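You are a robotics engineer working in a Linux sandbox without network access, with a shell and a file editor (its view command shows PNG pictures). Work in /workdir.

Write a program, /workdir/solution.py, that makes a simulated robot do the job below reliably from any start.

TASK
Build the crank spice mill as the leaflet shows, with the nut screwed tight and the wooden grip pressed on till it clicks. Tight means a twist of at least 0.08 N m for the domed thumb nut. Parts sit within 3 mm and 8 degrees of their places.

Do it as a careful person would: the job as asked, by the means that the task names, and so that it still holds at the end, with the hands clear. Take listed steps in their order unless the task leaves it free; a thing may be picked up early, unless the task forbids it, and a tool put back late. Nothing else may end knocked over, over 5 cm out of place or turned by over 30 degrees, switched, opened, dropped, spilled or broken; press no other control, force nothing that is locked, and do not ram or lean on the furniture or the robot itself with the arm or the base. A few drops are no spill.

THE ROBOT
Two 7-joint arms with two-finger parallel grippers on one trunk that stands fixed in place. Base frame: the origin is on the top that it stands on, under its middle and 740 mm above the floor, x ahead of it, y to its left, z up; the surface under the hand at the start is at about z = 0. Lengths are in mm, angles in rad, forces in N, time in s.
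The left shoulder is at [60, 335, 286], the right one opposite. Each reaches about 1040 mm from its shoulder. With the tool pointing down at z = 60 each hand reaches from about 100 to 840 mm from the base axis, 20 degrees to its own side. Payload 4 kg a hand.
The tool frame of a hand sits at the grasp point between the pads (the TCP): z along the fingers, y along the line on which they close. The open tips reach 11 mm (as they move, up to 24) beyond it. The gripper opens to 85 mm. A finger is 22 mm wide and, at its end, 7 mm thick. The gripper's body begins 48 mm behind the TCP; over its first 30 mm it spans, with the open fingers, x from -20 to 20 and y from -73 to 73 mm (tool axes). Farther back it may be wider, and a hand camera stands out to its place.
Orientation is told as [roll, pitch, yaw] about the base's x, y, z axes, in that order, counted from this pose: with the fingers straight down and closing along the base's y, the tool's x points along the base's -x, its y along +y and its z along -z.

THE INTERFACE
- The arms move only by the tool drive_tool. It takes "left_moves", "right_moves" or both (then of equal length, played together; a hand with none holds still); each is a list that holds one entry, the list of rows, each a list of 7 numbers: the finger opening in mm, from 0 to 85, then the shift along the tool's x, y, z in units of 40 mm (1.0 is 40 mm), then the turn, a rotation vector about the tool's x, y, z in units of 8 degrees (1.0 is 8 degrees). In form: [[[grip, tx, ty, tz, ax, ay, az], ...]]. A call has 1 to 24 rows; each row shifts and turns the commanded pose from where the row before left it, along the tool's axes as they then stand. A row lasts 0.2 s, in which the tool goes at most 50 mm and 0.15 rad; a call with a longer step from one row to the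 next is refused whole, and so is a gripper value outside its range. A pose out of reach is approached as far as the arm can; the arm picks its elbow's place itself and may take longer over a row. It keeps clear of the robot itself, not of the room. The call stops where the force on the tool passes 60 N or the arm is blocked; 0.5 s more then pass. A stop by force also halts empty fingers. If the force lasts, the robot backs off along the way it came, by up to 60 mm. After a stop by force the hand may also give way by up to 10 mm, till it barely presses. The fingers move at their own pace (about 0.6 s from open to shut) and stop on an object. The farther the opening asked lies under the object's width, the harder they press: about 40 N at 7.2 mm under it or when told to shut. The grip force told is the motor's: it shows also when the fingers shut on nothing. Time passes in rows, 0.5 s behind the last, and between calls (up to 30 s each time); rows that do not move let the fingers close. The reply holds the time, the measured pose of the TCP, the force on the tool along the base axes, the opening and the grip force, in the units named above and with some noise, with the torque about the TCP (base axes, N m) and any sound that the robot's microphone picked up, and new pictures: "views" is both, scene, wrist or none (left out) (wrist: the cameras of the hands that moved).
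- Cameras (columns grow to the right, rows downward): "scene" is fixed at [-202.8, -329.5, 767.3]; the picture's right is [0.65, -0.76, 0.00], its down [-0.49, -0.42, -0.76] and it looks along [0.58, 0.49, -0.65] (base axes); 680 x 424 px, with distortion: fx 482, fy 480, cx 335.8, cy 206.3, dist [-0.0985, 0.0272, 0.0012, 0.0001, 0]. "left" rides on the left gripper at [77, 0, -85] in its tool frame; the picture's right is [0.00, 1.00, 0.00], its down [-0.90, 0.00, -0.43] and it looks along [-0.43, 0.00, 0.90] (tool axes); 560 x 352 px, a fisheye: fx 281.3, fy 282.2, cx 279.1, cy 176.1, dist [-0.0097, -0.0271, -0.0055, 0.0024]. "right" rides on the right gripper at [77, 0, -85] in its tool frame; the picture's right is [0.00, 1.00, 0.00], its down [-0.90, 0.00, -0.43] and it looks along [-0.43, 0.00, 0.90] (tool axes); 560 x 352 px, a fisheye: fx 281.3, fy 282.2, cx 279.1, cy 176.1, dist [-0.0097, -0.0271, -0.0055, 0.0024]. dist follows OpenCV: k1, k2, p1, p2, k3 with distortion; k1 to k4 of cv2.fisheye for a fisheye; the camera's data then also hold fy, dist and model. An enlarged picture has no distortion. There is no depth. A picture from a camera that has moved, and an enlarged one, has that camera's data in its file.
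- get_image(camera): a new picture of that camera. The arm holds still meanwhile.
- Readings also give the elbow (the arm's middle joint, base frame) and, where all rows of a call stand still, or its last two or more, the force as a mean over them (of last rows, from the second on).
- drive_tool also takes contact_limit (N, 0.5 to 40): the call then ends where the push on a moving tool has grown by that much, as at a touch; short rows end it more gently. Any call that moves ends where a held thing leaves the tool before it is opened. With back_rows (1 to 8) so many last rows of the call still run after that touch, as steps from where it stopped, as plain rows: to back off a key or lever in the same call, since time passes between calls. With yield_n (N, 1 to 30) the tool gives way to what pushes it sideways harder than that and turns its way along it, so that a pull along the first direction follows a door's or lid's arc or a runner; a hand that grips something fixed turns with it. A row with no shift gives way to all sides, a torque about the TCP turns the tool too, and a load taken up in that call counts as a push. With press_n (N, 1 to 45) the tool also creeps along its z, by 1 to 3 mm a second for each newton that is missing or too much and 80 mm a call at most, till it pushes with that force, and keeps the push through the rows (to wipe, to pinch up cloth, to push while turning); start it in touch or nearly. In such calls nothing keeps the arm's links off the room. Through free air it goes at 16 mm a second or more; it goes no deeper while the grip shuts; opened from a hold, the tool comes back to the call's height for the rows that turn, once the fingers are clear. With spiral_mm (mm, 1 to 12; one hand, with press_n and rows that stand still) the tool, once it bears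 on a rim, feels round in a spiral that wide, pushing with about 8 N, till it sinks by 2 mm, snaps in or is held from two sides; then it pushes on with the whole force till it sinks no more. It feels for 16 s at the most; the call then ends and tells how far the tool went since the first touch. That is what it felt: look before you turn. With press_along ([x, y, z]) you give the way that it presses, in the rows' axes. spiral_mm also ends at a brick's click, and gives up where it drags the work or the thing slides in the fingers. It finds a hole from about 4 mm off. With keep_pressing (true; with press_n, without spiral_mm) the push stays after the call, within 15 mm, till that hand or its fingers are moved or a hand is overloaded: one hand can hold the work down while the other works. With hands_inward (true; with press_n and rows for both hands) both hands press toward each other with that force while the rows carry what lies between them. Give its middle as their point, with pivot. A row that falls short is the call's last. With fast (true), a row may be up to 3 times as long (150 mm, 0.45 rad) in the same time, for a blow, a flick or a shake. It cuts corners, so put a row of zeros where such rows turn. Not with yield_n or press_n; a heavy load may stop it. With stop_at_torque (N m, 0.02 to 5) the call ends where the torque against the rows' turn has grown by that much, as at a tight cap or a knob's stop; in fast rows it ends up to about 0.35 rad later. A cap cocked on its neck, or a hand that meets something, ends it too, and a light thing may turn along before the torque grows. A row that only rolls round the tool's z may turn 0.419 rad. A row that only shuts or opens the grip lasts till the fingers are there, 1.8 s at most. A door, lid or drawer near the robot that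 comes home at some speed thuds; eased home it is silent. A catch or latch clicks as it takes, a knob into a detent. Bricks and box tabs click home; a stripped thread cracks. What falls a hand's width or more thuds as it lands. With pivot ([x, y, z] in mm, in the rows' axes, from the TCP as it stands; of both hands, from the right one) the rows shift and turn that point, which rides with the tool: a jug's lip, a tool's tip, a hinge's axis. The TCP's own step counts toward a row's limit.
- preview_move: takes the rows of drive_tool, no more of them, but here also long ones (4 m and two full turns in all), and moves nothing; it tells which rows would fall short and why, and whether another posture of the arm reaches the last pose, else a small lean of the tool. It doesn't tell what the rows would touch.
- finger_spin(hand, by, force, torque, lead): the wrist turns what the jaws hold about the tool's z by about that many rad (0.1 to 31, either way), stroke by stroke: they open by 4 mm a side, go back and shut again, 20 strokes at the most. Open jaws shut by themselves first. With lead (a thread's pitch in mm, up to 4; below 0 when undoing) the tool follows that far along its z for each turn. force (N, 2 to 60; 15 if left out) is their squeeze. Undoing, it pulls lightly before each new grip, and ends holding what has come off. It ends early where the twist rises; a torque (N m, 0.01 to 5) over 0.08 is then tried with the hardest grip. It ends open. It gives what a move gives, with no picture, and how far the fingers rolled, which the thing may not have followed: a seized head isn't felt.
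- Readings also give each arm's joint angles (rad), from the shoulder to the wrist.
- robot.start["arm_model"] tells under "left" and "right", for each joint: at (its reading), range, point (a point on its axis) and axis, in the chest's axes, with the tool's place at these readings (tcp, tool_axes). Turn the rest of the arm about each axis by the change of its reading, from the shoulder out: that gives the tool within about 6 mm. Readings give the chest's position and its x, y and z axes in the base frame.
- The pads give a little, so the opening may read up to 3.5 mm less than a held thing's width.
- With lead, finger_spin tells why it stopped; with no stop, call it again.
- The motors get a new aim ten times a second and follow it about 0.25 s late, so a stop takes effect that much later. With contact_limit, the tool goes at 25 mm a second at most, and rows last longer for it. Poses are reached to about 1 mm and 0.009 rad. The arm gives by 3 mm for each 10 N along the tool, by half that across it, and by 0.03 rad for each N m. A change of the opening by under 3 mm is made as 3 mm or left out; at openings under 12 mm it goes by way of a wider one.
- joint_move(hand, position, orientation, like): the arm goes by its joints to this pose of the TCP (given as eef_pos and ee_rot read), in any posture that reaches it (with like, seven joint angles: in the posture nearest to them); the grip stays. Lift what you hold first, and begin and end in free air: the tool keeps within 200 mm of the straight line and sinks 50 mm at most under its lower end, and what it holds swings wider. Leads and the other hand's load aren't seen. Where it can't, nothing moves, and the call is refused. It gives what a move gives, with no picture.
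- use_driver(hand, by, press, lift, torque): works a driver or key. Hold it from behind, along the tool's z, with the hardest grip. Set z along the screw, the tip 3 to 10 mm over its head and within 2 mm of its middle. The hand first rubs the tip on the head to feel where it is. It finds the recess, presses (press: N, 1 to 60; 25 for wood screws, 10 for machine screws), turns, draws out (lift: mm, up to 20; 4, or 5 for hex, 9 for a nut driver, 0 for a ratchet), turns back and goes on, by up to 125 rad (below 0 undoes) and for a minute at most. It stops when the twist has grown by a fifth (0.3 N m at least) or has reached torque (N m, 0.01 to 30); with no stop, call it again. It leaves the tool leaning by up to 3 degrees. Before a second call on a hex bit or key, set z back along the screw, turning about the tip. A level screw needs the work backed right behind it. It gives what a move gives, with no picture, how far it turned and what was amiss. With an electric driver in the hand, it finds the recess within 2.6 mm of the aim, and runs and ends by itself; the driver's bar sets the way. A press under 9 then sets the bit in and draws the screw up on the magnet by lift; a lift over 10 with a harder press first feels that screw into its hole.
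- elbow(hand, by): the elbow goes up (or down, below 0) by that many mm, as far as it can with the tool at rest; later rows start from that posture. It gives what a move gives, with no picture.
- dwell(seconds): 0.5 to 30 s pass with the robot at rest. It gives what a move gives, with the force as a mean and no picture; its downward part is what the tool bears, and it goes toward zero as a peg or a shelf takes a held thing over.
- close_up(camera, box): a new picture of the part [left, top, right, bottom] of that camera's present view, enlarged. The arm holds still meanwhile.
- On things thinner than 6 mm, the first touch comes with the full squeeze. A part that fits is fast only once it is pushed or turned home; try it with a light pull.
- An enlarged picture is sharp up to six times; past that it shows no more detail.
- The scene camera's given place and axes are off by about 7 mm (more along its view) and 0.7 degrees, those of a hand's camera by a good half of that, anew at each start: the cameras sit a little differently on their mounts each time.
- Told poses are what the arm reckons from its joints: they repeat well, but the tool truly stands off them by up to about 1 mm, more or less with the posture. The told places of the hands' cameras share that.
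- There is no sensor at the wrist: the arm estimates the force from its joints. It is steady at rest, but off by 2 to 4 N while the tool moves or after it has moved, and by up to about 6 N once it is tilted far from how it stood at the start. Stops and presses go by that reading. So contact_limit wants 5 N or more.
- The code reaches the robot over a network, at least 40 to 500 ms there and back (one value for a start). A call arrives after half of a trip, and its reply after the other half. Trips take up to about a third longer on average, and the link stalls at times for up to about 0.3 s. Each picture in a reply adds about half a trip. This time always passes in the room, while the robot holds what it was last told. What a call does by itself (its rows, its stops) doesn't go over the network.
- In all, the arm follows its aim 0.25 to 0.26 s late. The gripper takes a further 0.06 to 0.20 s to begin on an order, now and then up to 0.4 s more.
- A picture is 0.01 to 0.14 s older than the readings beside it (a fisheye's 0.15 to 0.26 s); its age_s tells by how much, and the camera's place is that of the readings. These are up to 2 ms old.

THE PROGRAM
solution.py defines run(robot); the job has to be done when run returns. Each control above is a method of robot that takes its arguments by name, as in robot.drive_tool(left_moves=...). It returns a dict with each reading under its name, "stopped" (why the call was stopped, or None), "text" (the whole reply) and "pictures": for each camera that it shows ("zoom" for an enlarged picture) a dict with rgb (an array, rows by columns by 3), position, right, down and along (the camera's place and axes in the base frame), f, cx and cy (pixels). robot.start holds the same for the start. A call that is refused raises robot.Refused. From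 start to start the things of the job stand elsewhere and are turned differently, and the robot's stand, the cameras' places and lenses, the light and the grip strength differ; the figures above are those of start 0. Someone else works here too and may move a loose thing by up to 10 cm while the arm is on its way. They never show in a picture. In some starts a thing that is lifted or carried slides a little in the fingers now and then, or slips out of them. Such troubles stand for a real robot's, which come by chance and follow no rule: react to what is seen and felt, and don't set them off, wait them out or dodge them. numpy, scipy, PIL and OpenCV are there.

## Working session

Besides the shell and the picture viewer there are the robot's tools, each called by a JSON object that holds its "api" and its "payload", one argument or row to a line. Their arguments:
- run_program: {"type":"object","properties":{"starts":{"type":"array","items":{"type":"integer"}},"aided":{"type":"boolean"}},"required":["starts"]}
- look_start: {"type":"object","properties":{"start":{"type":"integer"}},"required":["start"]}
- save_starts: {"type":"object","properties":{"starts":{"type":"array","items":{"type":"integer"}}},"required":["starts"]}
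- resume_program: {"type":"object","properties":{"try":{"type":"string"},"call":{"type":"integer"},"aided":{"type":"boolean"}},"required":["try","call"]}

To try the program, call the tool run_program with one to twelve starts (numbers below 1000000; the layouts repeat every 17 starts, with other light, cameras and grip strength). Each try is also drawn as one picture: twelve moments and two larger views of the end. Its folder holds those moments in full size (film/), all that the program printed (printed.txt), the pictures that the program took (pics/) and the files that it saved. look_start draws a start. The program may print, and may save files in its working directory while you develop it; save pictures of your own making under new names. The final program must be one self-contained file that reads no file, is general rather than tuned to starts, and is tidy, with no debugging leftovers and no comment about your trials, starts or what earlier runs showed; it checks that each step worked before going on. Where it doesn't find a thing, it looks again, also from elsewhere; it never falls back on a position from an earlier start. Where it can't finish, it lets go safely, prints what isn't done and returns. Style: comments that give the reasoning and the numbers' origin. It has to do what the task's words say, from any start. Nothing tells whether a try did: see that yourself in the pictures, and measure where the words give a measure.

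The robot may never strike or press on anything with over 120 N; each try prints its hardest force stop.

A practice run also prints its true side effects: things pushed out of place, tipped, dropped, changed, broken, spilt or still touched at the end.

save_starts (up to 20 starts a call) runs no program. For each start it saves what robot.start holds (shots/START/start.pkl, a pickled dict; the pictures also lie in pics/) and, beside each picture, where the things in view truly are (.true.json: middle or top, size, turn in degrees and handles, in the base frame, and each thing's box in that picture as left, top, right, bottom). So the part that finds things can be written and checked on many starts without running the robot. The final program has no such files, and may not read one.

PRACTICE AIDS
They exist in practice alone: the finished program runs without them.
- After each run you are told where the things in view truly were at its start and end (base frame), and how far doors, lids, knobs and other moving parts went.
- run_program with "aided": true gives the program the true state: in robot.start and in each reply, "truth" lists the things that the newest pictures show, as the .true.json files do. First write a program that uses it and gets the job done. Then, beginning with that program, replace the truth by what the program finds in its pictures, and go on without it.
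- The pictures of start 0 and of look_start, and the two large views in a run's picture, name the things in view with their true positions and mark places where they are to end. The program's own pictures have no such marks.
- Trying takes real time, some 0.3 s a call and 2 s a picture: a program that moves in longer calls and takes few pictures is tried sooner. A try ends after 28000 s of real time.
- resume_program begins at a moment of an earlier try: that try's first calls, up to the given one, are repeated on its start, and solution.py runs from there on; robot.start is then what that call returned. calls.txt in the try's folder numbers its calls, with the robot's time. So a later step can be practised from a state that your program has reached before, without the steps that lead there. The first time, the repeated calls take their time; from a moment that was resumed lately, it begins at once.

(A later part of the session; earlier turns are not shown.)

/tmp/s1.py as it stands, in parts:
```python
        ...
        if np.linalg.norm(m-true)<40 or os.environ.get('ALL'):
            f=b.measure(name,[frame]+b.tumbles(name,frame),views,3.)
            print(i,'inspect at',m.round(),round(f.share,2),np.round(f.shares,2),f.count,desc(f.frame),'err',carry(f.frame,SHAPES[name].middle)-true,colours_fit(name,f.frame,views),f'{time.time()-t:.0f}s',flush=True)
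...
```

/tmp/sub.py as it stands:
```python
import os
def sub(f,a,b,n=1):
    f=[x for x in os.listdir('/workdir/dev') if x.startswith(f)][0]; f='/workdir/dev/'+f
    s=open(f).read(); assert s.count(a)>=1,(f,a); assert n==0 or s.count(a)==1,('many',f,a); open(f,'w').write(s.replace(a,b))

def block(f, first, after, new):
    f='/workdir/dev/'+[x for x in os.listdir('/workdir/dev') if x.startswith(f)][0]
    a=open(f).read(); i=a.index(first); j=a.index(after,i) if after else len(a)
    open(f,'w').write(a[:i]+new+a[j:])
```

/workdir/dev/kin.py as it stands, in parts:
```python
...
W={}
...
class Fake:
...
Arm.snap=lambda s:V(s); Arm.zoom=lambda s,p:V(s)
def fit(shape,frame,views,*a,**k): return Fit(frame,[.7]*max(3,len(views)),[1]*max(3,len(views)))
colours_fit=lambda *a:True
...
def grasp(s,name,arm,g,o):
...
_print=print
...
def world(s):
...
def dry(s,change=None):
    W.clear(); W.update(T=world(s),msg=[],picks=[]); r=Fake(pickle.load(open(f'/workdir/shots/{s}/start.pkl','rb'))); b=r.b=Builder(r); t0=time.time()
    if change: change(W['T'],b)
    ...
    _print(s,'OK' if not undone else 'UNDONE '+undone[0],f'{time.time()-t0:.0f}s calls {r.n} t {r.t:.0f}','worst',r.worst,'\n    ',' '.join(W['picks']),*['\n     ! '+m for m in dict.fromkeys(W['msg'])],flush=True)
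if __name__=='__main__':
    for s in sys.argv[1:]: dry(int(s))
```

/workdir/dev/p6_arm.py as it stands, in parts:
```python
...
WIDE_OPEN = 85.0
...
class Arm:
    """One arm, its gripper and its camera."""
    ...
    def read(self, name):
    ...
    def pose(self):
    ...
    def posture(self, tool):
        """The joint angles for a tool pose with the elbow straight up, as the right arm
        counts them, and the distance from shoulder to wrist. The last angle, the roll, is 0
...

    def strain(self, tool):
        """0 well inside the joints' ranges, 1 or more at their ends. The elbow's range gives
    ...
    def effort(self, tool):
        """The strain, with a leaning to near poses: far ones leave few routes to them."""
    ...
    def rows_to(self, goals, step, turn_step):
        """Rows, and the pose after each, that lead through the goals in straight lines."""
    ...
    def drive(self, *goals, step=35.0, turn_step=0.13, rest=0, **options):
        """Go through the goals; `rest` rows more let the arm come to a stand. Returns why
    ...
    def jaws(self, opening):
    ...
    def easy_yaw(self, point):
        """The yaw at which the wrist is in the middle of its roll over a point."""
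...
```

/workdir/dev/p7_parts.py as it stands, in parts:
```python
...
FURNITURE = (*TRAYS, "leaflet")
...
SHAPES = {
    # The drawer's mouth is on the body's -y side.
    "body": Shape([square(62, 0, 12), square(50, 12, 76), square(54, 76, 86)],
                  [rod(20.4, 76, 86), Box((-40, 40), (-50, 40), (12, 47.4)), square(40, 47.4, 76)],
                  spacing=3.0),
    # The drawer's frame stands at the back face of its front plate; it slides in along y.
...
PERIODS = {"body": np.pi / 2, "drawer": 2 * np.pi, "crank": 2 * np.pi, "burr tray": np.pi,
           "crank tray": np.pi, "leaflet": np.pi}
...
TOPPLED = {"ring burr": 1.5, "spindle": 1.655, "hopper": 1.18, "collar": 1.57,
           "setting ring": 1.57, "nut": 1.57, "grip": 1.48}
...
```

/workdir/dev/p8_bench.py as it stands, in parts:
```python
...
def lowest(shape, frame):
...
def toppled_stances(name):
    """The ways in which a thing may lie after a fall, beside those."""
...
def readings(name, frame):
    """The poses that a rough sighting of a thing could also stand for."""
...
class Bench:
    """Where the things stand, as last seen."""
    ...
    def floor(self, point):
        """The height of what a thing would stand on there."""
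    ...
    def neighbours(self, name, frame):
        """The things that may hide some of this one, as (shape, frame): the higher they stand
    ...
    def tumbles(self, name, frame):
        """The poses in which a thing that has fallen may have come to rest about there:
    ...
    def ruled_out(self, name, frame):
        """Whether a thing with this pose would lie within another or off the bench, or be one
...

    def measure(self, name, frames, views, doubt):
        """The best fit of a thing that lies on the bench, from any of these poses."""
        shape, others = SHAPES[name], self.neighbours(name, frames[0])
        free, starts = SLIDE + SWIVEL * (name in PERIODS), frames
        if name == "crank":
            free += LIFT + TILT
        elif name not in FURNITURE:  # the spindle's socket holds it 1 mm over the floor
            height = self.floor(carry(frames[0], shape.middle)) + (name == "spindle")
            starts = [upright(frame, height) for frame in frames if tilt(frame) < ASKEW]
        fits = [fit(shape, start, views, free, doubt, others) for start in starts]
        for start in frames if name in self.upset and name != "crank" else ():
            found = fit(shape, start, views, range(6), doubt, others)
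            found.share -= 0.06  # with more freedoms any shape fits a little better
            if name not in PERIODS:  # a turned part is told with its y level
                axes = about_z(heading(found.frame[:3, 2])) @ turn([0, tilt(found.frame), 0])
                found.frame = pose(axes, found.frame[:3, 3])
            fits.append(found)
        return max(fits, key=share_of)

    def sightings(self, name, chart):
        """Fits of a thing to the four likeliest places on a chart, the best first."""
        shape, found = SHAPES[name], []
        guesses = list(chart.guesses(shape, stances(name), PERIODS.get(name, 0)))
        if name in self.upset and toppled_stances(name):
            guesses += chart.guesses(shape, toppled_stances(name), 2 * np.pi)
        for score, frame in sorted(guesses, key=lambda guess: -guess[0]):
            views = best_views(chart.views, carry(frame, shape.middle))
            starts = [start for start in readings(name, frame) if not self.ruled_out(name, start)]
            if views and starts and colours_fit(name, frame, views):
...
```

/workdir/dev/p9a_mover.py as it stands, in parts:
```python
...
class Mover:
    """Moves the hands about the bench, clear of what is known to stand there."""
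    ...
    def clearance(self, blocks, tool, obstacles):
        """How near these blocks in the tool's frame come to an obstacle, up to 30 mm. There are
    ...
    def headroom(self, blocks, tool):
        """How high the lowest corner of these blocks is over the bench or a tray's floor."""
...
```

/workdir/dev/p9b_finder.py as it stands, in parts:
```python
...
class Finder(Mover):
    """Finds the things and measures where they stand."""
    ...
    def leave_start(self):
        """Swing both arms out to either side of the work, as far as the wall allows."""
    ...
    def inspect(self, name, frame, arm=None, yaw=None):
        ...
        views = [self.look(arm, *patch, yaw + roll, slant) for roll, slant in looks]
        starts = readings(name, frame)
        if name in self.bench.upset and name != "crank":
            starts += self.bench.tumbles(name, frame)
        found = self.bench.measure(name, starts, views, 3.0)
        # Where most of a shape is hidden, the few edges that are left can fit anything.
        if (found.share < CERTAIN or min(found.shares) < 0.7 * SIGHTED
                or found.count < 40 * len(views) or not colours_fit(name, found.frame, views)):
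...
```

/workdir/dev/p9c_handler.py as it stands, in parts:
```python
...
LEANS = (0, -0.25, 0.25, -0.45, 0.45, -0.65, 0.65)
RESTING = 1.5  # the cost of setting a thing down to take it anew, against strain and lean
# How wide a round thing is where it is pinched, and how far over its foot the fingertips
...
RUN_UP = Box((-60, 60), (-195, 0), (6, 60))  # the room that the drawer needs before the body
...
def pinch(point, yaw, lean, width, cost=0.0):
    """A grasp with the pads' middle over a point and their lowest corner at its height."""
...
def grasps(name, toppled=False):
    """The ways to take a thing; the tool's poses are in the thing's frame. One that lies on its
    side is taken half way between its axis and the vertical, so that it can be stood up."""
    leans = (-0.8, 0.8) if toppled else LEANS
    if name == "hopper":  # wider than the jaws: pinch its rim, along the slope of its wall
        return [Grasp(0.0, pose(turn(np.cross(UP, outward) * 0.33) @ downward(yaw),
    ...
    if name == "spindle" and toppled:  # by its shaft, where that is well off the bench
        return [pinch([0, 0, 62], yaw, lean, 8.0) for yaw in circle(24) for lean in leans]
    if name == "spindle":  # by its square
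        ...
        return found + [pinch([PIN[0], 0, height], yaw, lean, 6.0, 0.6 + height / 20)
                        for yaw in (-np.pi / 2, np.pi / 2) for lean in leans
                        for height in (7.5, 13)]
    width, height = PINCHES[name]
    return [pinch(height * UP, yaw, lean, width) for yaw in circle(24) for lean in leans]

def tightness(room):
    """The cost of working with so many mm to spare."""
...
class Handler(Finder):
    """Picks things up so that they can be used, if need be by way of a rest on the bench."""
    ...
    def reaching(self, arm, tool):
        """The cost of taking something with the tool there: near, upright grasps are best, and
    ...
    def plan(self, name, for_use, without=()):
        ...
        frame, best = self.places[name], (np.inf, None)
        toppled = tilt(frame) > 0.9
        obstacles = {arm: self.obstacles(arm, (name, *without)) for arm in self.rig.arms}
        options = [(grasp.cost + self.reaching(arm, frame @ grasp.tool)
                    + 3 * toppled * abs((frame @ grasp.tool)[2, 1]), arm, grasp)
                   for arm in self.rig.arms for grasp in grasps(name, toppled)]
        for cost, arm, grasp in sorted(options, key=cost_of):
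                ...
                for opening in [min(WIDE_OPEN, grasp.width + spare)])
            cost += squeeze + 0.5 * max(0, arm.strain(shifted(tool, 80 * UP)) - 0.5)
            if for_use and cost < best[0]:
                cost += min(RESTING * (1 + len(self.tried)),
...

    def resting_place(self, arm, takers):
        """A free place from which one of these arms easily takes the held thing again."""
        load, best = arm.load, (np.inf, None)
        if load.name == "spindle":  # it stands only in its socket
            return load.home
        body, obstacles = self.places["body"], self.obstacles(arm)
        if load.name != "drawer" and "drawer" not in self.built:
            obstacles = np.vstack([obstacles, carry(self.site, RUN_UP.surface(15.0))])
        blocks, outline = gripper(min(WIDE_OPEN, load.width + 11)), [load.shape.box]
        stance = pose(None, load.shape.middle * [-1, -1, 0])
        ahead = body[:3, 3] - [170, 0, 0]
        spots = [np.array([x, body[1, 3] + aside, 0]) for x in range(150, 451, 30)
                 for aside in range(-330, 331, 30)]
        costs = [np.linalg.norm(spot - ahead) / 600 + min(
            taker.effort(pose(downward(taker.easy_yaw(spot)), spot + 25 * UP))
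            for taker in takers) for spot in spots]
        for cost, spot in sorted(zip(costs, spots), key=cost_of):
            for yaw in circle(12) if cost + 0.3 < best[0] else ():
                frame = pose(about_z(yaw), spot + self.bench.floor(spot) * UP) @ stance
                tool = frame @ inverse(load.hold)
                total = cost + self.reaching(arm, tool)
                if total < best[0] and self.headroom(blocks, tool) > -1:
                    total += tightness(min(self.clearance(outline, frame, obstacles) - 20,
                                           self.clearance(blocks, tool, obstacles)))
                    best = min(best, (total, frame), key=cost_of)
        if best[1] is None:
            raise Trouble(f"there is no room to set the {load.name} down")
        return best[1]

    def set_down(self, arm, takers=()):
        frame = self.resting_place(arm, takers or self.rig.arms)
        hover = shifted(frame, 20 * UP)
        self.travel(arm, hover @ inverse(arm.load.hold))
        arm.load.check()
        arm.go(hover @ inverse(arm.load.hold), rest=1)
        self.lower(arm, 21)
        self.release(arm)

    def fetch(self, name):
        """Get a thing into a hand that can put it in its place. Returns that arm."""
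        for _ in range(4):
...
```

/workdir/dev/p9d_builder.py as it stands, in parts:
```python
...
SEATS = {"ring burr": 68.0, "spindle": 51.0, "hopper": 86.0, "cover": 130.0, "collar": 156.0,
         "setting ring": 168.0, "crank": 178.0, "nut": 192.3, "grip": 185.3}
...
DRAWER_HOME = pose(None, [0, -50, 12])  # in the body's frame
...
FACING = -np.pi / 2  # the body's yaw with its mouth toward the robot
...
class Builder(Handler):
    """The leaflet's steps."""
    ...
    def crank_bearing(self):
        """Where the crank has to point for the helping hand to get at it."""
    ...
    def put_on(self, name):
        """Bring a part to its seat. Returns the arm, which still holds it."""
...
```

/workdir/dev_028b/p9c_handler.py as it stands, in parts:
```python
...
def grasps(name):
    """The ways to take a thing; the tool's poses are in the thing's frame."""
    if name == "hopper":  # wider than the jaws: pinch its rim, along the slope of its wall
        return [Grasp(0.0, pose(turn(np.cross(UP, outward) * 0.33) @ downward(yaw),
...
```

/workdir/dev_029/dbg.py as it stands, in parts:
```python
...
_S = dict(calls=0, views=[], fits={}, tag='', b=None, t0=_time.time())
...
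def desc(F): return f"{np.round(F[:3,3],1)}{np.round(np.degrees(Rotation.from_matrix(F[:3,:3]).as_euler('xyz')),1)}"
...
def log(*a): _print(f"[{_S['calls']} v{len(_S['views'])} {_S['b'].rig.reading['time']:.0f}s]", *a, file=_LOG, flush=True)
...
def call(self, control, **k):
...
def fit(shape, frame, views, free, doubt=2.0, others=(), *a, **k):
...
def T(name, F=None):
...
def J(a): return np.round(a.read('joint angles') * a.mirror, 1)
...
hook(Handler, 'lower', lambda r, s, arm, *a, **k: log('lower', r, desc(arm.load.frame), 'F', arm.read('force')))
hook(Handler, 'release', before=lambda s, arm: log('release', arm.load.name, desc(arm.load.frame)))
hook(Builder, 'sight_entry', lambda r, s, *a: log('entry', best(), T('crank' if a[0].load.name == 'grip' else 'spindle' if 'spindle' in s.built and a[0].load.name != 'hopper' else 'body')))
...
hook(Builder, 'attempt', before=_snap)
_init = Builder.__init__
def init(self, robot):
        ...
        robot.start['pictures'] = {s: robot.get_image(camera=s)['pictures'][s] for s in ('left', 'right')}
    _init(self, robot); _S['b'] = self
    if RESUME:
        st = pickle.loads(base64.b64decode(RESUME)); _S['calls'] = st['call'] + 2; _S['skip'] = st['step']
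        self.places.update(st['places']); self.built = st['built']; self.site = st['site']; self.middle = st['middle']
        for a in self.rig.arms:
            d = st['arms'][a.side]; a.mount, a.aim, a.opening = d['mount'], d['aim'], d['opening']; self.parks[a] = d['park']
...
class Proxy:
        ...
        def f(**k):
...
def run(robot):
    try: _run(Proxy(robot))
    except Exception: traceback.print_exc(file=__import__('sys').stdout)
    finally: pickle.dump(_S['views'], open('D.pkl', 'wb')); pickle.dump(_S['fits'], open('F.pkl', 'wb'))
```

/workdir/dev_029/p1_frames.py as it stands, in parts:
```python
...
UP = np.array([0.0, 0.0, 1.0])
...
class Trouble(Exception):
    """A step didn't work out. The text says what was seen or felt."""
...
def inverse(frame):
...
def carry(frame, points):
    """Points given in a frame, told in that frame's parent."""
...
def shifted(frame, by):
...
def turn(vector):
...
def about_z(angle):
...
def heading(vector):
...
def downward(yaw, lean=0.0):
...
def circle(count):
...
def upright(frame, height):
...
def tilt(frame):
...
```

```bash
cd /workdir; cat > /tmp/e.py <<'EOF'
exec(open('/tmp/sub.py').read())
block('p8','    def measure(self, name, frames, views, doubt):','    def sightings(self','''    def measure(self, name, frames, views, doubt):
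        """The best fit of a thing that lies on the bench, from any of these poses."""
        shape, others = SHAPES[name], self.neighbours(name, frames[0])
        free, fits = SLIDE + SWIVEL * (name in PERIODS or name in self.upset), []
        for start in frames:
            if name == "crank":
                free = range(6)
            elif name not in FURNITURE and tilt(start) < ASKEW and start[2, 3] < 10:
                # It stands on the floor; the spindle's socket holds it 1 mm over that.
                start = upright(start, self.floor(carry(start, shape.middle)) + (name == "spindle"))
            fits.append(fit(shape, start, views, free, doubt, others))
        return max(fits, key=share_of)

    def measure_fallen(self, name, frame, views):
        """The same for a thing that may lie in any way. The first round finds its middle, and
        the second its attitude."""
        for doubt in (4.0, 2.0):
            found = self.measure(name, [frame, *self.tumbles(name, frame)], views, doubt)
            frame = found.frame
        freer = fit(SHAPES[name], frame, views, range(6), 2.0, self.neighbours(name, frame))
        if freer.share > found.share + 0.06:  # with more freedoms any shape fits a little better
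            found = freer
        if name not in PERIODS:  # a turned part is told with its y level
            axes = about_z(heading(found.frame[:3, 2])) @ turn([0, tilt(found.frame), 0])
            found.frame = pose(axes, found.frame[:3, 3])
        return found

''')
sub('p9b','''        starts = readings(name, frame)
        if name in self.bench.upset and name != "crank":
            starts += self.bench.tumbles(name, frame)
        found = self.bench.measure(name, starts, views, 3.0)
''','''        if name in self.bench.upset and name != "crank":
            found = self.bench.measure_fallen(name, frame, views)
        else:
            found = self.bench.measure(name, readings(name, frame), views, 3.0)
''')
EOF
python3 /tmp/e.py; sed -i 's/f=b.measure(name,\[frame\]+b.tumbles(name,frame),views,3.)/f=b.measure_fallen(name,frame,views)/' /tmp/s1.py
export OMP_NUM_THREADS=1; (python3 /tmp/s1.py 029_start38 grip "[522,-17,14]" 135-245 > /tmp/o0.txt 2>&1 & python3 /tmp/s1.py 029_start38 grip "[522,-17,14]" 246-362 > /tmp/o1.txt 2>&1; wait); cat /tmp/o0.txt /tmp/o1.txt | sed -E "s/  +/ /g; s/np.float64//g; s/\.0,/,/g; s/, ''//g" | grep -v '\[\[\]\]'
```

```text
138 spot [342. 65. 0.] [[(0.46, [514, -20, 17.0], 'HIT'), (0.41, [516, -17, 17.0], 'HIT'), (0.31, [495, -26, 17.0])], [(0.28, [389, 28, 103.0]), (0.25, [463, 5, 103.0]), (0.29, [465, 23, 103.0])], [(0.23, [406, 136, 157.0]), (0.22, [421, 132, 157.0]), (0.26, [385, 26, 157.0])]] 1s
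140 inspect at [514. -17. 11.] 0.6 [0.58 0.64 0.58] 362 [538.17 -21.82 12.51] [ 0. 84.8 161.78] err [ 0.56 0.32 -0.08] True 4s
143 inspect at [515. -20. 11.] 0.54 [0.48 0.61 0.52] 360 [537.97 -22.11 12.32] [ 0. 84.8 161.77] err [ 0.35 0.03 -0.26] True 5s
146 spot [200. 79. 0.] [[(0.28, [403, 206, 17.0]), (0.24, [322, -14, 17.0]), (0.23, [251, -15, 17.0])]] 0s
154 spot [199. 79. 0.] [[(0.27, [382, 211, 17.0]), (0.26, [279, -15, 17.0]), (0.21, [251, -15, 17.0])]] 0s
159 spot [204. -43. 0.] [[(0.35, [402, -29, 17.0]), (0.28, [370, -28, 17.0]), (0.26, [356, -28, 17.0])]] 0s
167 spot [199. 199. 0.] [[(0.28, [323, -7, 17.0]), (0.27, [358, -8, 17.0]), (0.25, [384, -8, 17.0])]] 1s
175 spot [ 439. -151. 0.] [[(0.37, [520, -24, 17.0], 'HIT'), (0.29, [518, -18, 16.0], 'HIT'), (0.35, [494, -12, 17.0])]] 0s
177 inspect at [521. -8. -19.] 0.42 [0.44 0.43 0.41] 251 [538.15 -21.49 13.04] [ 0. 84.8 162.79] err [0.44 0.37 0.46] True 4s
180 inspect at [523. -30. 42.] 0.5 [0.49 0.49 0.52] 285 [537.96 -21.97 12.79] [ -0. 84.8 161.69] err [0.35 0.2 0.21] True 4s
191 spot [ 76. -159. 0.] [[(0.37, [281, -251, 17.0]), (0.34, [246, -251, 17.0]), (0.32, [287, -251, 17.0])]] 0s
199 spot [ 243. -247. 0.] [[(0.37, [444, -252, 17.0]), (0.24, [393, -252, 17.0]), (0.21, [365, -252, 17.0])]] 0s
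207 spot [ 519. -252. 0.] [[(0.37, [524, -21, 17.0], 'HIT'), (0.37, [521, -40, 17.0]), (0.33, [526, -36, 17.0])]] 0s
209 inspect at [522. -11. 5.] 0.58 [0.53 0.62 0.59] 359 [538.12 -21.63 12.39] [ 0. 84.8 161.85] err [ 0.5 0.49 -0.19] True 5s
212 inspect at [525. -1. -18.] 0.21 [0.16 0.19 0.3 ] 351 [528.28 -23.82 13.02] [ 0. 84.8 86.34] err [7.33 9.58 0.43] True 4s
223 spot [518. 409. 0.] [[(0.27, [315, 479, 17.0]), (0.21, [615, 324, 17.0]), (0.24, [383, 470, 17.0])]] 0s
228 spot [ 356. -322. 0.] [[(0.26, [331, -251, 17.0]), (0.25, [273, -251, 17.0]), (0.21, [335, -257, 17.0])]] 0s
233 spot [377. 477. 0.] [[(0.35, [241, 490, 17.0]), (0.29, [270, 487, 17.0])]] 0s
238 spot [ 32. -412. 0.] [[(0.23, [-6, -386, 17.0]), (0.24, [28, -374, 17.0])]] 0s
263 spot [377. 477. 0.] [[(0.31, [246, 490, 17.0]), (0.28, [389, 473, 17.0]), (0.27, [347, 478, 17.0])]] 0s
265 spot [ 440. -150. 0.] [[(0.37, [521, -22, 17.0], 'HIT'), (0.33, [523, -18, 17.0], 'HIT'), (0.38, [494, -12, 17.0])]] 0s
267 inspect at [520. -34. 38.] 0.28 [0.27 0.3 0.28] 274 [538.44 -15.64 13.14] [ -0. 84.8 -164.88] err [ 0.57 -2.93 0.56] True 4s
270 inspect at [525. -17. 13.] 0.54 [0.5 0.62 0.49] 352 [537.77 -22.08 12.2 ] [ 0. 84.8 161.98] err [ 0.14 0. -0.39] True 5s
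273 spot [201. -45. 0.] [[(0.38, [402, -29, 17.0]), (0.3, [388, -28, 17.0]), (0.29, [370, -28, 17.0])]] 0s
281 spot [ 240. -247. 0.] [[(0.27, [394, -253, 17.0]), (0.23, [258, -252, 17.0])]] 0s
286 spot [ 356. -320. 0.] [[(0.28, [331, -251, 17.0]), (0.26, [375, -251, 17.0]), (0.26, [272, -251, 17.0])]] 0s
291 spot [ 32. 610. 0.] [[(0.21, [259, 492, 17.0]), (0.21, [235, 496, 17.0])]] 0s
293 spot [521. 411. 0.] [[(0.25, [616, 325, 17.0])]] 0s
298 spot [204. 84. 0.] [[(0.26, [367, -12, 17.0]), (0.24, [281, -13, 17.0]), (0.23, [373, -13, 17.0])]] 0s
306 spot [ 73. -153. 0.] [[(0.34, [245, -250, 17.0]), (0.36, [271, -250, 17.0]), (0.34, [280, -250, 17.0])]] 0s
314 spot [ 521. -250. 0.] [[(0.36, [521, -39, 17.0]), (0.36, [524, -21, 17.0], 'HIT'), (0.33, [526, -37, 17.0])]] 0s
316 inspect at [527. -34. 33.] 0.25 [0.23 0.31 0.21] 379 [538.3 -53.68 12.56] [ -0. 84.8 100.23] err [ 13.38 -20.5 -0.02] False 4s
319 inspect at [520. -26. -3.] 0.54 [0.49 0.61 0.52] 361 [537.95 -22.08 12.18] [ 0. 84.8 162.03] err [ 0.32 -0.01 -0.4 ] True 5s
322 spot [200. 78. 0.] [[(0.23, [358, -14, 17.0]), (0.22, [373, -14, 17.0]), (0.2, [285, -16, 17.0])]] 1s
332 spot [200. 199. 0.] [[(0.26, [358, -7, 17.0]), (0.25, [251, -6, 17.0]), (0.25, [324, -6, 17.0])]] 1s
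348 spot [382. 481. 0.] [[(0.29, [270, 487, 17.0]), (0.29, [313, 482, 17.0]), (0.29, [389, 473, 17.0])]] 0s
350 spot [ 440. -152. 0.] [[(0.4, [519, -20, 17.0], 'HIT'), (0.27, [516, -21, 17.0], 'HIT'), (0.31, [410, -13, 17.0])]] 0s
352 inspect at [524. -20. 17.] 0.52 [0.48 0.59 0.5 ] 354 [538.06 -22.11 12.51] [ -0. 84.8 161.7] err [ 0.45 0.05 -0.07] True 5s
355 inspect at [525. -24. 26.] 0.57 [0.57 0.54 0.61] 354 [538.2 -21.69 12.21] [ 0. 84.8 161.77] err [ 0.58 0.45 -0.38] True 4s
358 spot [198. -39. 0.] [[(0.33, [369, -28, 17.0]), (0.35, [401, -28, 17.0]), (0.28, [355, -30, 17.0])]] 0s
```

```bash
cd /workdir; cat > /tmp/e.py <<'EOF'
exec(open('/tmp/sub.py').read())
sub('p9c','''RESTING = 1.5 ''','''# The yaws and leans at which a turned part that lies on its side is taken from above. With
# the first two it can be stood up, as the camera clears the bench both before and after.
FROM_ABOVE = ((0, -0.72), (np.pi, 0.85), (0, -1.2), (np.pi, 1.2), (0, -1.57), (np.pi, 1.57),
              (0, -1.9), (np.pi, 1.9))
RESTING = 1.5 ''')
sub('p9c','''    """The ways to take a thing; the tool's poses are in the thing's frame. One that lies on its
    side is taken half way between its axis and the vertical, so that it can be stood up."""
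    leans = (-0.8, 0.8) if toppled else LEANS
''','''    """The ways to take a thing; the tool's poses are in the thing's frame."""
''')
sub('p9c','''        return [pinch([0, 0, 62], yaw, lean, 8.0) for yaw in circle(24) for lean in leans]''','''        return [pinch([0, 0, 62], yaw, lean, 8.0) for yaw, lean in FROM_ABOVE]''')
sub('p9c','''                        for yaw in (-np.pi / 2, np.pi / 2) for lean in leans
                        for height in (7.5, 13)]''','''                        for yaw in (-np.pi / 2, np.pi / 2) for height in (7.5, 13)
                        for lean in ((-0.8, 0.8) if toppled else LEANS)]''')
sub('p9c','''    return [pinch(height * UP, yaw, lean, width) for yaw in circle(24) for lean in leans]''','''    return [pinch(height * UP, yaw, lean, width, RESTING * (abs(lean) > LYING))
            for yaw, lean in (FROM_ABOVE if toppled else itertools.product(circle(24), LEANS))]''')
sub('p9c','''        toppled = tilt(frame) > 0.9
''','''        toppled = tilt(frame) > LYING
''')
sub('p9c','''        options = [(grasp.cost + self.reaching(arm, frame @ grasp.tool)
                    + 3 * toppled * abs((frame @ grasp.tool)[2, 1]), arm, grasp)
''','''        options = [(grasp.cost + self.reaching(arm, frame @ grasp.tool), arm, grasp)
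''')
sub('p9c','''            cost += squeeze + 0.5 * max(0, arm.strain(shifted(tool, 80 * UP)) - 0.5)
''','''            before = tool @ pose(None, -60 * UP)
            cost += (squeeze + 0.5 * max(0, arm.strain(shifted(tool, 80 * UP)) - 0.5)
                     + tightness(self.clearance(gripper(WIDE_OPEN), before, obstacles[arm])))
''')
block('p9c','    def resting_place(self, arm, takers):','    def set_down(self','''    def resting_place(self, arm, takers):
        """A free place from which one of these arms easily takes the held thing again. What
        can't be stood up as it is held is laid down with room for a grasp that allows it."""
        load, best = arm.load, (np.inf, None)
        stances = [] if load.name == "spindle" else [pose()]  # it stands only in its socket
        if tilt(load.home) > ASKEW:
            stances += [shifted(stance, -3 * UP) for stance in toppled_stances(load.name)[:1]]
        if not stances:
            return load.home
        body, obstacles = self.places["body"], self.obstacles(arm)
        if load.name != "drawer" and "drawer" not in self.built:
            obstacles = np.vstack([obstacles, carry(self.site, RUN_UP.surface(15.0))])
        blocks, outline = gripper(min(WIDE_OPEN, load.width + 11)), [load.shape.box]

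        def standing_up(frame):
            tools = [frame @ grasp.tool for grasp in grasps(load.name, True)[:2]]
            return 2 * RESTING + min(
                min(self.reaching(taker, tool) for taker in takers)
                + tightness(self.clearance(gripper(60), tool, obstacles) - 10) for tool in tools)

        ahead = body[:3, 3] - [170, 0, 0]
        spots = [np.array([x, body[1, 3] + aside, 0]) for x in range(150, 451, 30)
                 for aside in range(-330, 331, 30)]
        costs = [np.linalg.norm(spot - ahead) / 600 + min(
            taker.effort(pose(downward(taker.easy_yaw(spot)), spot + 25 * UP))
            for taker in takers) for spot in spots]
        for stance, (cost, spot) in itertools.product(stances, sorted(zip(costs, spots), key=cost_of)):
            lying, centring = tilt(stance) > LYING, carry(stance, load.shape.middle) * [-1, -1, 0]
            for yaw in circle(12) if cost + 0.3 + 2 * RESTING * lying < best[0] else ():
                frame = (pose(about_z(yaw), spot + self.bench.floor(spot) * UP)
                         @ shifted(stance, centring))
                tool = frame @ inverse(load.hold)
                total = cost + self.reaching(arm, tool)
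                if total < best[0] and self.headroom(blocks, tool) > -1:
                    total += tightness(min(self.clearance(outline, frame, obstacles) - 20,
                                           self.clearance(blocks, tool, obstacles)))
                    total += standing_up(frame) if lying and total < best[0] else 0
                    best = min(best, (total, frame), key=cost_of)
        if best[1] is None:
            raise Trouble(f"there is no room to set the {load.name} down")
        return best[1]

''')
s=open('/workdir/dev/dbg.py').read()
s=s.replace("before=lambda s, arm: log('release', arm.load.name, desc(arm.load.frame)))","before=lambda s, arm: log('release', arm.load.name, desc(arm.load.frame), 'J', J(arm)))")
s=s.replace("_init = Builder.__init__",'''DROPS = 0
#DROPS#
_go = Arm.go
def go(self, *goals, **k):
    load = self.load
    if load and load.name in _S['drops'] and any(f.name in ('put_on', 'enter_drawer') for f in traceback.extract_stack()[-5:]) and traceback.extract_stack()[-2].name == 'cross':
        rows = self.rows_to(list(goals), 35., .13); rng = _S['rng']
        if len(rows) > 4:
            _S['drops'].remove(load.name); n = int(rng.integers(2, min(len(rows), 24) + 1)); rows = rows[:n]
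            for row, _ in rows[-2:]: row[0] = min(85., load.width + 14)
            self.rig.call('drive_tool', **{self.side + '_moves': [[r for r, _ in rows]]}); self.aim = rows[-1][1]; self.jaws(0)
            log('DROPPED', load.name, desc(load.frame), T(load.name, load.frame))
            raise Trouble('dropped on purpose')
    return _go(self, *goals, **k)
Arm.go = go
_round = Finder.seek_round
def seek_round(self, name, spot):
    _S['rounds'] = _S.get('rounds', 0) + 1
    if DROPS and _S['rounds'] > 5: raise KeyboardInterrupt
    log('round', name, spot, T(name)); r = _round(self, name, spot)
    if r: _S['rounds'] = 0
    return r
Finder.seek_round = seek_round
_init = Builder.__init__''')
s=s.replace("    _init(self, robot); _S['b'] = self\n","""    _init(self, robot); _S['b'] = self
    _S['rng'] = np.random.default_rng(int(robot.start['pictures']['left']['rgb'].sum()))
    _S['drops'] = list(DROPS) if isinstance(DROPS, list) else list(_S['rng'].permutation(['drawer', *SEATS])[:DROPS])
    if DROPS: log('drops', _S['drops'])
""")
s=s.replace("    except Exception: traceback","    except KeyboardInterrupt: _print('gave up seeking')\n    except Exception: traceback")
open('/workdir/dev/dbg.py','w').write(s)
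EOF
python3 /tmp/e.py; sh dev/mk.sh; export OMP_NUM_THREADS=1; cat > /tmp/k4.py <<'EOF'
"""dry run with toppled parts"""
src=open('/workdir/dev/kin.py').read().replace("if __name__=='__main__':","if 0:")
exec(src)
def lower(s,arm,by,step=2.5):
    z=arm.load.frame[2,3]; n=arm.load.name; near=np.hypot(*(arm.load.frame-s.body)[:2,3])<(90 if n=='grip' else 10)
    floor=SEATS[n] if n in SEATS and near else 12 if n=='drawer' and by<2 else s.bench.floor(arm.load.frame[:3,3])+z-lowest(arm.load.shape,arm.load.frame)
    arm.drive(shifted(arm.aim,-min(by,z-floor)*UP)); return True
Handler.lower=lower
Bench.measure_fallen=lambda s,n,f,v: Fit(f,[.7]*3,[100]*3)
def fit(shape,frame,views,*a,**k): return Fit(frame,[.7]*max(3,len(views)),[100]*max(3,len(views)))
for s in map(int,sys.argv[1:]):
    rng=np.random.default_rng(s)
    def change(T,b):
        old=b.fetch
        def fetch(name):
            if name in TOPPLED and name not in b.bench.upset:
                b.bench.upset.add(name); b.places.pop(name)
                for _ in range(1000):
                    spot=np.array([rng.uniform(200,520),b.body[1,3]+rng.uniform(-250,250),0]); st=toppled_stances(name)[0]
                    F=pose(about_z(rng.uniform(0,6.3)),spot+(b.bench.floor(spot)-3)*UP)@shifted(st,carry(st,SHAPES[name].middle)*[-1,-1,0])
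                    if b.clearance([SHAPES[name].box],F,b.obstacles(b.rig.left))>3 and not b.bench.ruled_out(name,F): break
                b.places[name]=F; W['picks'].append(f"|{spot[:2].round()}h{np.degrees(heading(F[:3,2])):.0f}")
            return old(name)
        b.fetch=fetch
    dry(s,change)
EOF
sed -i 's/\[1\]\*max(3,len(views)))/[100]*max(3,len(views)))/' dev/kin.py
(timeout 560 python3 /tmp/k4.py 0 2 4 > /tmp/o0.txt 2>&1 & timeout 560 python3 /tmp/k4.py 1 3 7 > /tmp/o1.txt 2>&1; wait); cat /tmp/o0.txt /tmp/o1.txt
```

```text
0 UNDONE put the ring burr on 17s calls 133 t 396 worst (0.56, 'left', 'survey', [281.0, 268.0, 277.0], [-0.3, 0.1, 0.0, 1.9, 0.0, 1.4, 0.0], 431) 
     body:l draw:l draw:r |[394. 286.]h-164 
     ! ring burr: trouble: no hand can get at the ring burr @blocker<pick<fetch<fetch
2 OK 231s calls 437 t 1206 worst (1.67, 'left', 'screw_nut_on', [424.0, 76.0, 40.0], [-1.1, 0.9, 0.0, 2.4, -2.1, 0.9, 3.3], 289) 
     draw:l |[ 284. -205.]h-66 ring:l ring:l0.6 ring:r |[346.  95.]h-59 spin:r0.5 |[323. 133.]h-146 hopp:l0.9 hopp:r cove:r |[ 255. -263.]h-142 coll:r coll:l0.7 coll:l |[ 232. -129.]h176 sett:l0.7 sett:r cran:r cran:r |[362. 128.]h82 nut:l0.7 nut:r |[295. 110.]h-77 grip:r grip:l0.6 grip:l nut:r
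4 UNDONE press the grip on 209s calls 416 t 1167 worst (0.9, 'left', 'press_grip_on', [281.0, 170.0, 227.0], [-0.6, 0.0, 0.0, 2.1, 0.0, 1.0, 0.5], 371) 
     body:r draw:r |[502.  78.]h-8 ring:l ring:l0.6 ring:l |[226. 126.]h136 spin:r |[318. 306.]h-25 hopp:l0.8 hopp:l cove:r |[257. 126.]h-106 coll:l0.7 coll:r |[502. 155.]h48 sett:l0.4 sett:r0.7 sett:l cran:r |[507.  -3.]h81 nut:r nut:l0.7 nut:r |[357. 160.]h172 
     ! press_grip_on: trouble: no hand can get at the grip @blocker<pick<fetch<fetch
1 UNDONE put the hopper on 308s calls 192 t 571 worst (2.87, 'left', '<__main__.Ar', [-350.0, 191.0, 185.0], [3.1, 1.1, 0.0, 1.0, -0.5, 2.0, -0.5], 648) 
     body:l draw:r |[364. 124.]h52 ring:l0.4 ring:r0.7 ring:l |[213. -87.]h166 spin:l |[220. -30.]h-52 
     ! hopper: trouble: the left hand has no free way @find_way<cross<park<travel
3 UNDONE put the hopper on 226s calls 180 t 518 worst (1.76, 'left', 'hopper', [243.0, -41.0, 245.0], [-1.9, 0.4, 0.0, 2.5, -1.7, 1.2, -3.3], 246) 
     body:l draw:l |[ 236. -185.]h-173 ring:l ring:r0.7 ring:l |[509. -27.]h77 spin:l0.5 |[ 240. -141.]h-166 
     ! hopper: trouble: the left hand has no free way @find_way<cross<travel<face 
     ! <__main__.Ar: trouble: the left hand has no free way @find_way<cross<park<attempt
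```

```bash
cd /workdir; export OMP_NUM_THREADS=1; cat > /tmp/k5.py <<'EOF'
"""one toppled part in a late state: layout name x y heading"""
src=open('/tmp/k4.py').read().split('for s in map(int')[0]
exec(src)
import copy
def setup(s,name):
    W.clear(); W.update(T=world(s),msg=[],picks=[]); r=Fake(pickle.load(open(f'/workdir/shots/{s}/start.pkl','rb'))); b=r.b=Builder(r)
    b.places.update(W['T']); b.middle=b.body[1,3]; b.leave_start()
    b.site=b.places['body']=pose(about_z(FACING),[400,b.middle,0]); b.places['drawer']=b.body@DRAWER_HOME; b.built=['drawer']
    for n in SEATS:
        if n==name: break
        b.places[n]=pose(about_z(b.crank_bearing()),b.body[:3,3]+SEATS[n]*UP); b.built.append(n)
    b.bench.upset.add(name); b.places.pop(name); return b,r
def lay(b,name,x,y,h):
    spot=np.array([x,y,0.]); st=toppled_stances(name)[0]
    return pose(about_z(np.radians(h)),spot+(b.bench.floor(spot)-3)*UP)@shifted(st,carry(st,SHAPES[name].middle)*[-1,-1,0])
_fw=Mover.find_way
def find_way(s,arm,goal,blocks):
    try: way=_fw(s,arm,goal,blocks)
    except Trouble: _print('  NOWAY',arm.side,desc(arm.aim),'->',desc(goal),arm.read('joint angles').round(1),arm.posture(goal)[0].round(1)); raise
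    m=max(map(arm.strain,way))
    if VERB or m>1: _print('  way',arm.side,desc(goal),arm.posture(goal)[0].round(1),'strain',round(arm.strain(goal),2),round(m,2),len(way),arm.load and arm.load.name)
    return way
Mover.find_way=find_way
VERB=1
if __name__=='__main__' and len(sys.argv)>5:
    s=int(sys.argv[1]); name=sys.argv[2]; b,r=setup(s,name); _print('body',b.body[:3,3])
    b.places[name]=lay(b,name,*map(float,sys.argv[3:6]))
    try: b.put_on(name)
    except Trouble as t: _print('TROUBLE',t)
    _print(W['picks'],r.worst)
EOF
(python3 /tmp/k5.py 1 hopper 220 -30 -52; python3 /tmp/k5.py 0 "ring burr" 394 286 -164) > /tmp/o0.txt 2>&1 & (python3 /tmp/k5.py 3 hopper 240 -141 -166;  python3 /tmp/k5.py 4 grip 357 160 172) > /tmp/o1.txt 2>&1; wait; cat /tmp/o0.txt /tmp/o1.txt | sed -E 's/  +/ /g'
```

```text
body [ 400. -101. 0.]
 way right [266.24 -17.18 144.05] [-180. 0. -164.5] [1. 0.4 0. 2. 0. 0.8 2.4] strain 0.46 0.6 23 None
 way right [193.12 -37.45 144.05] [-180. 0. -164.5] [1.1 0.3 0. 2.1 0. 0.7 2.3] strain 0.24 0.46 5 None
 way right [227.45 -43.88 144.05] [180. 0. -61.79] [ 1. 0.3 0. 2.1 -0. 0.7 -2.1] strain 0.03 0.24 25 None
 way right [242.51 -58.82 116.3 ] [ 131.3 -0. -142. ] [ 0.3 0.6 0. 2.2 -1. 1. -1.9] strain 0.0 0.15 14 None
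 way right [262.52 -32. 67.2 ] [-161.09 0. 150. ] [1. 0.7 0. 1.8 0. 1. 1.6] strain 0.0 0.0 34 hopper
 way right [ 201.93 -100.21 132. ] [180. 0. 37.5] [ 1. 0.2 0. 2.3 -0. 0.6 -0.4] strain 0.0 0.0 14 None
 way right [262.13 -54.02 132. ] [180. 0. 37.5] [ 0.9 0.3 0. 2.1 0. 0.7 -0.3] strain 0.0 0.0 5 None
 way right [232.68 -57.06 132. ] [180. 0. 117.71] [ 1. 0.3 0. 2.2 -0. 0.7 1. ] strain 0.0 0.0 10 None
 way right [ 275.14 -116.75 84.26] [-161.09 -0. 37.5 ] [ 0.5 0.4 0. 2.3 -0.6 0.6 0.8] strain 0.0 0.0 11 None
 way right [ 405.87 -145.62 254.8 ] [-161.09 0. 7.5 ] [ 0.2 0.2 0. 1.8 -0.4 1.1 0.1] strain 0.0 0.7 7 hopper
['hopp:r0.8', 'hopp:r'] (0.7, 'right', None, [267.0, -107.0, 269.0], [0.5, 0.1, 0.0, 2.0, -0.4, 1.2, 0.3], 411)
body [400. 171. 0.]
 way left [343.08 292.71 110.35] [180. 0. -7.5] [-0.1 0.3 0. 2.3 0. 0.5 -0. ] strain 0.0 0.37 13 None
 way left [409.53 283.95 110.35] [180. 0. -7.5] [-0.1 0.4 0. 2.1 0. 0.6 0. ] strain 0.0 0.0 5 None
 way left [395.47 290.72 110.35] [180. 0. 72.71] [-0.1 0.4 0. 2.1 0. 0.6 1.4] strain 0.0 0.0 10 None
TROUBLE no hand can get at the ring burr
[] (0.37, 'left', None, [297.0, 560.0, 245.0], [0.8, 0.1, 0.0, 1.9, 0.0, 1.1, 0.0], 426)
body [ 400. -131. 0.]
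 way left [ 284.48 -159. 144.05] [180. 0. 157.97] [-1.1 0.7 0. 1.4 0. 1. -2.4] strain 0.41 0.46 27 None
 way left [ 214.14 -130.54 144.05] [180. 0. 157.97] [-1.2 0.6 0. 1.6 0. 0.9 -2.3] strain 0.25 0.41 5 None
 way left [ 224.67 -144.59 144.05] [-180. 0. -166.82] [-1.2 0.6 0. 1.6 0. 1. -1.7] strain 0.0 0.25 6 None
 way left [ 192.97 -128.6 115.77] [132.94 20.72 112.97] [-1.8 0.8 0. 1.7 -0.9 1.2 -1.7] strain 0.17 1.36 12 None
 way left [192.78 -59.39 67.2 ] [-161.09 0. -157.5 ] [-1.3 0.5 0. 2.3 -0.8 0. -0.7] strain 0.0 0.64 14 hopper
 way left [296.64 560. 245. ] [180. 0. 44.18] [ 0.8 0.1 0. 1.9 0. 1.1 -0. ] strain 0.37 0.37 24 None
 way right [ 210. -148.98 132. ] [180. 0. 90.] [0.9 0.1 0. 2.4 0. 0.6 0.7] strain 0.5 0.5 17 None
 way right [220.67 -75.23 132. ] [180. 0. 67.5] [1. 0.3 0. 2.2 0. 0.7 0.2] strain 0.0 0.5 5 None
 way right [196.69 -92.59 132. ] [-180. 0. 147.71] [ 1. 0.2 0. 2.3 -0. 0.6 1.5] strain 0.0 0.0 10 None
 way right [ 263.3 -123.05 84.26] [-161.09 -0. 67.5 ] [ 0.5 0.5 0. 2.2 -0.4 0.7 1. ] strain 0.0 0.0 11 None
 way right [ 405.87 -175.62 254.8 ] [-161.09 0. 7.5 ] [ 0.2 0.2 0. 1.9 -0.4 1.1 0.2] strain 0.0 0.38 8 hopper
['hopp:l0.9', 'hopp:r'] (1.36, 'left', None, [206.0, -135.0, 196.0], [-1.5, 0.7, 0.0, 1.4, -0.5, 1.4, -1.9], 574)
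body [400. 72. 0.]
 way left [280.62 169.79 127.02] [180. 0. -7.3] [-0.6 0.2 0. 2.3 0. 0.6 0.5] strain 0.0 0.37 16 None
 way left [334.22 173.05 153.57] [180. 17.19 -29.8 ] [-0.5 0.4 0. 1.9 0. 1.1 -0. ] strain 0.0 0.12 6 None
 way left [388.35 197.91 113.89] [180. 17.19 50.41] [-0.2 0.5 0. 2. 0.3 0.8 0.8] strain 0.0 0.0 10 None
TROUBLE no hand can get at the grip
[] (0.37, 'left', None, [315.0, 533.0, 238.0], [0.7, 0.1, 0.0, 2.0, 0.0, 1.1, 0.0], 418)
```

```bash
cd /workdir; ls; ls dev; wc -l dev/p*.py; cat dev/mk.sh; cat /tmp/sub.py
```

```text
dev
dev_027
dev_028b
dev_029
log.txt
pics
runs
shots
solution.py
start0
M.pkl
ba.py
base0.py
dbg.py
kin.py
layouts.py
lg.sh
mk.sh
models0.py
mont.py
off.py
old
ov.py
p1_frames.py
p2_view.py
p3_shape.py
p4_fit.py
p5_chart.py
p6_arm.py
p7_parts.py
p8_bench.py
p9a_mover.py
p9b_finder.py
p9c_handler.py
p9d_builder.py
pr.sh
sheet.py
   121 dev/p1_frames.py
    75 dev/p2_view.py
   209 dev/p3_shape.py
   145 dev/p4_fit.py
    98 dev/p5_chart.py
   246 dev/p6_arm.py
    91 dev/p7_parts.py
   179 dev/p8_bench.py
   189 dev/p9a_mover.py
   200 dev/p9b_finder.py
   337 dev/p9c_handler.py
   533 dev/p9d_builder.py
  2423 total
# sh dev/mk.sh [run step]: debug build, optionally resuming a run at a step;  sh dev/mk.sh final
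cd /workdir
if [ "$1" = final ]; then cat dev/p[0-9]*_*.py > solution.py; else cat dev/p[0-9]*_*.py dev/dbg.py > solution.py; fi
if [ -n "$2" ]; then python3 - "$1" "$2" <<'PY'
import sys,glob,base64,pickle
d=sorted(glob.glob(f'/workdir/runs/{sys.argv[1]}*'))[-1]; b=open(f'{d}/state{sys.argv[2]}.pkl','rb').read()
s=open('solution.py').read().replace('#RESUME#','RESUME = %r'%base64.b64encode(b)); open('solution.py','w').write(s)
print(d.split('/')[-1],'call',pickle.loads(b)['call'])
PY
fi
python3 -m pyflakes solution.py 2>/dev/null | grep -v redefinition; python3 -c "exec(open('solution.py').read())"
import os
def sub(f,a,b,n=1):
    f=[x for x in os.listdir('/workdir/dev') if x.startswith(f)][0]; f='/workdir/dev/'+f
    s=open(f).read(); assert s.count(a)>=1,(f,a); assert n==0 or s.count(a)==1,('many',f,a); open(f,'w').write(s.replace(a,b))

def block(f, first, after, new):
    f='/workdir/dev/'+[x for x in os.listdir('/workdir/dev') if x.startswith(f)][0]
    a=open(f).read(); i=a.index(first); j=a.index(after,i) if after else len(a)
    open(f,'w').write(a[:i]+new+a[j:])
```

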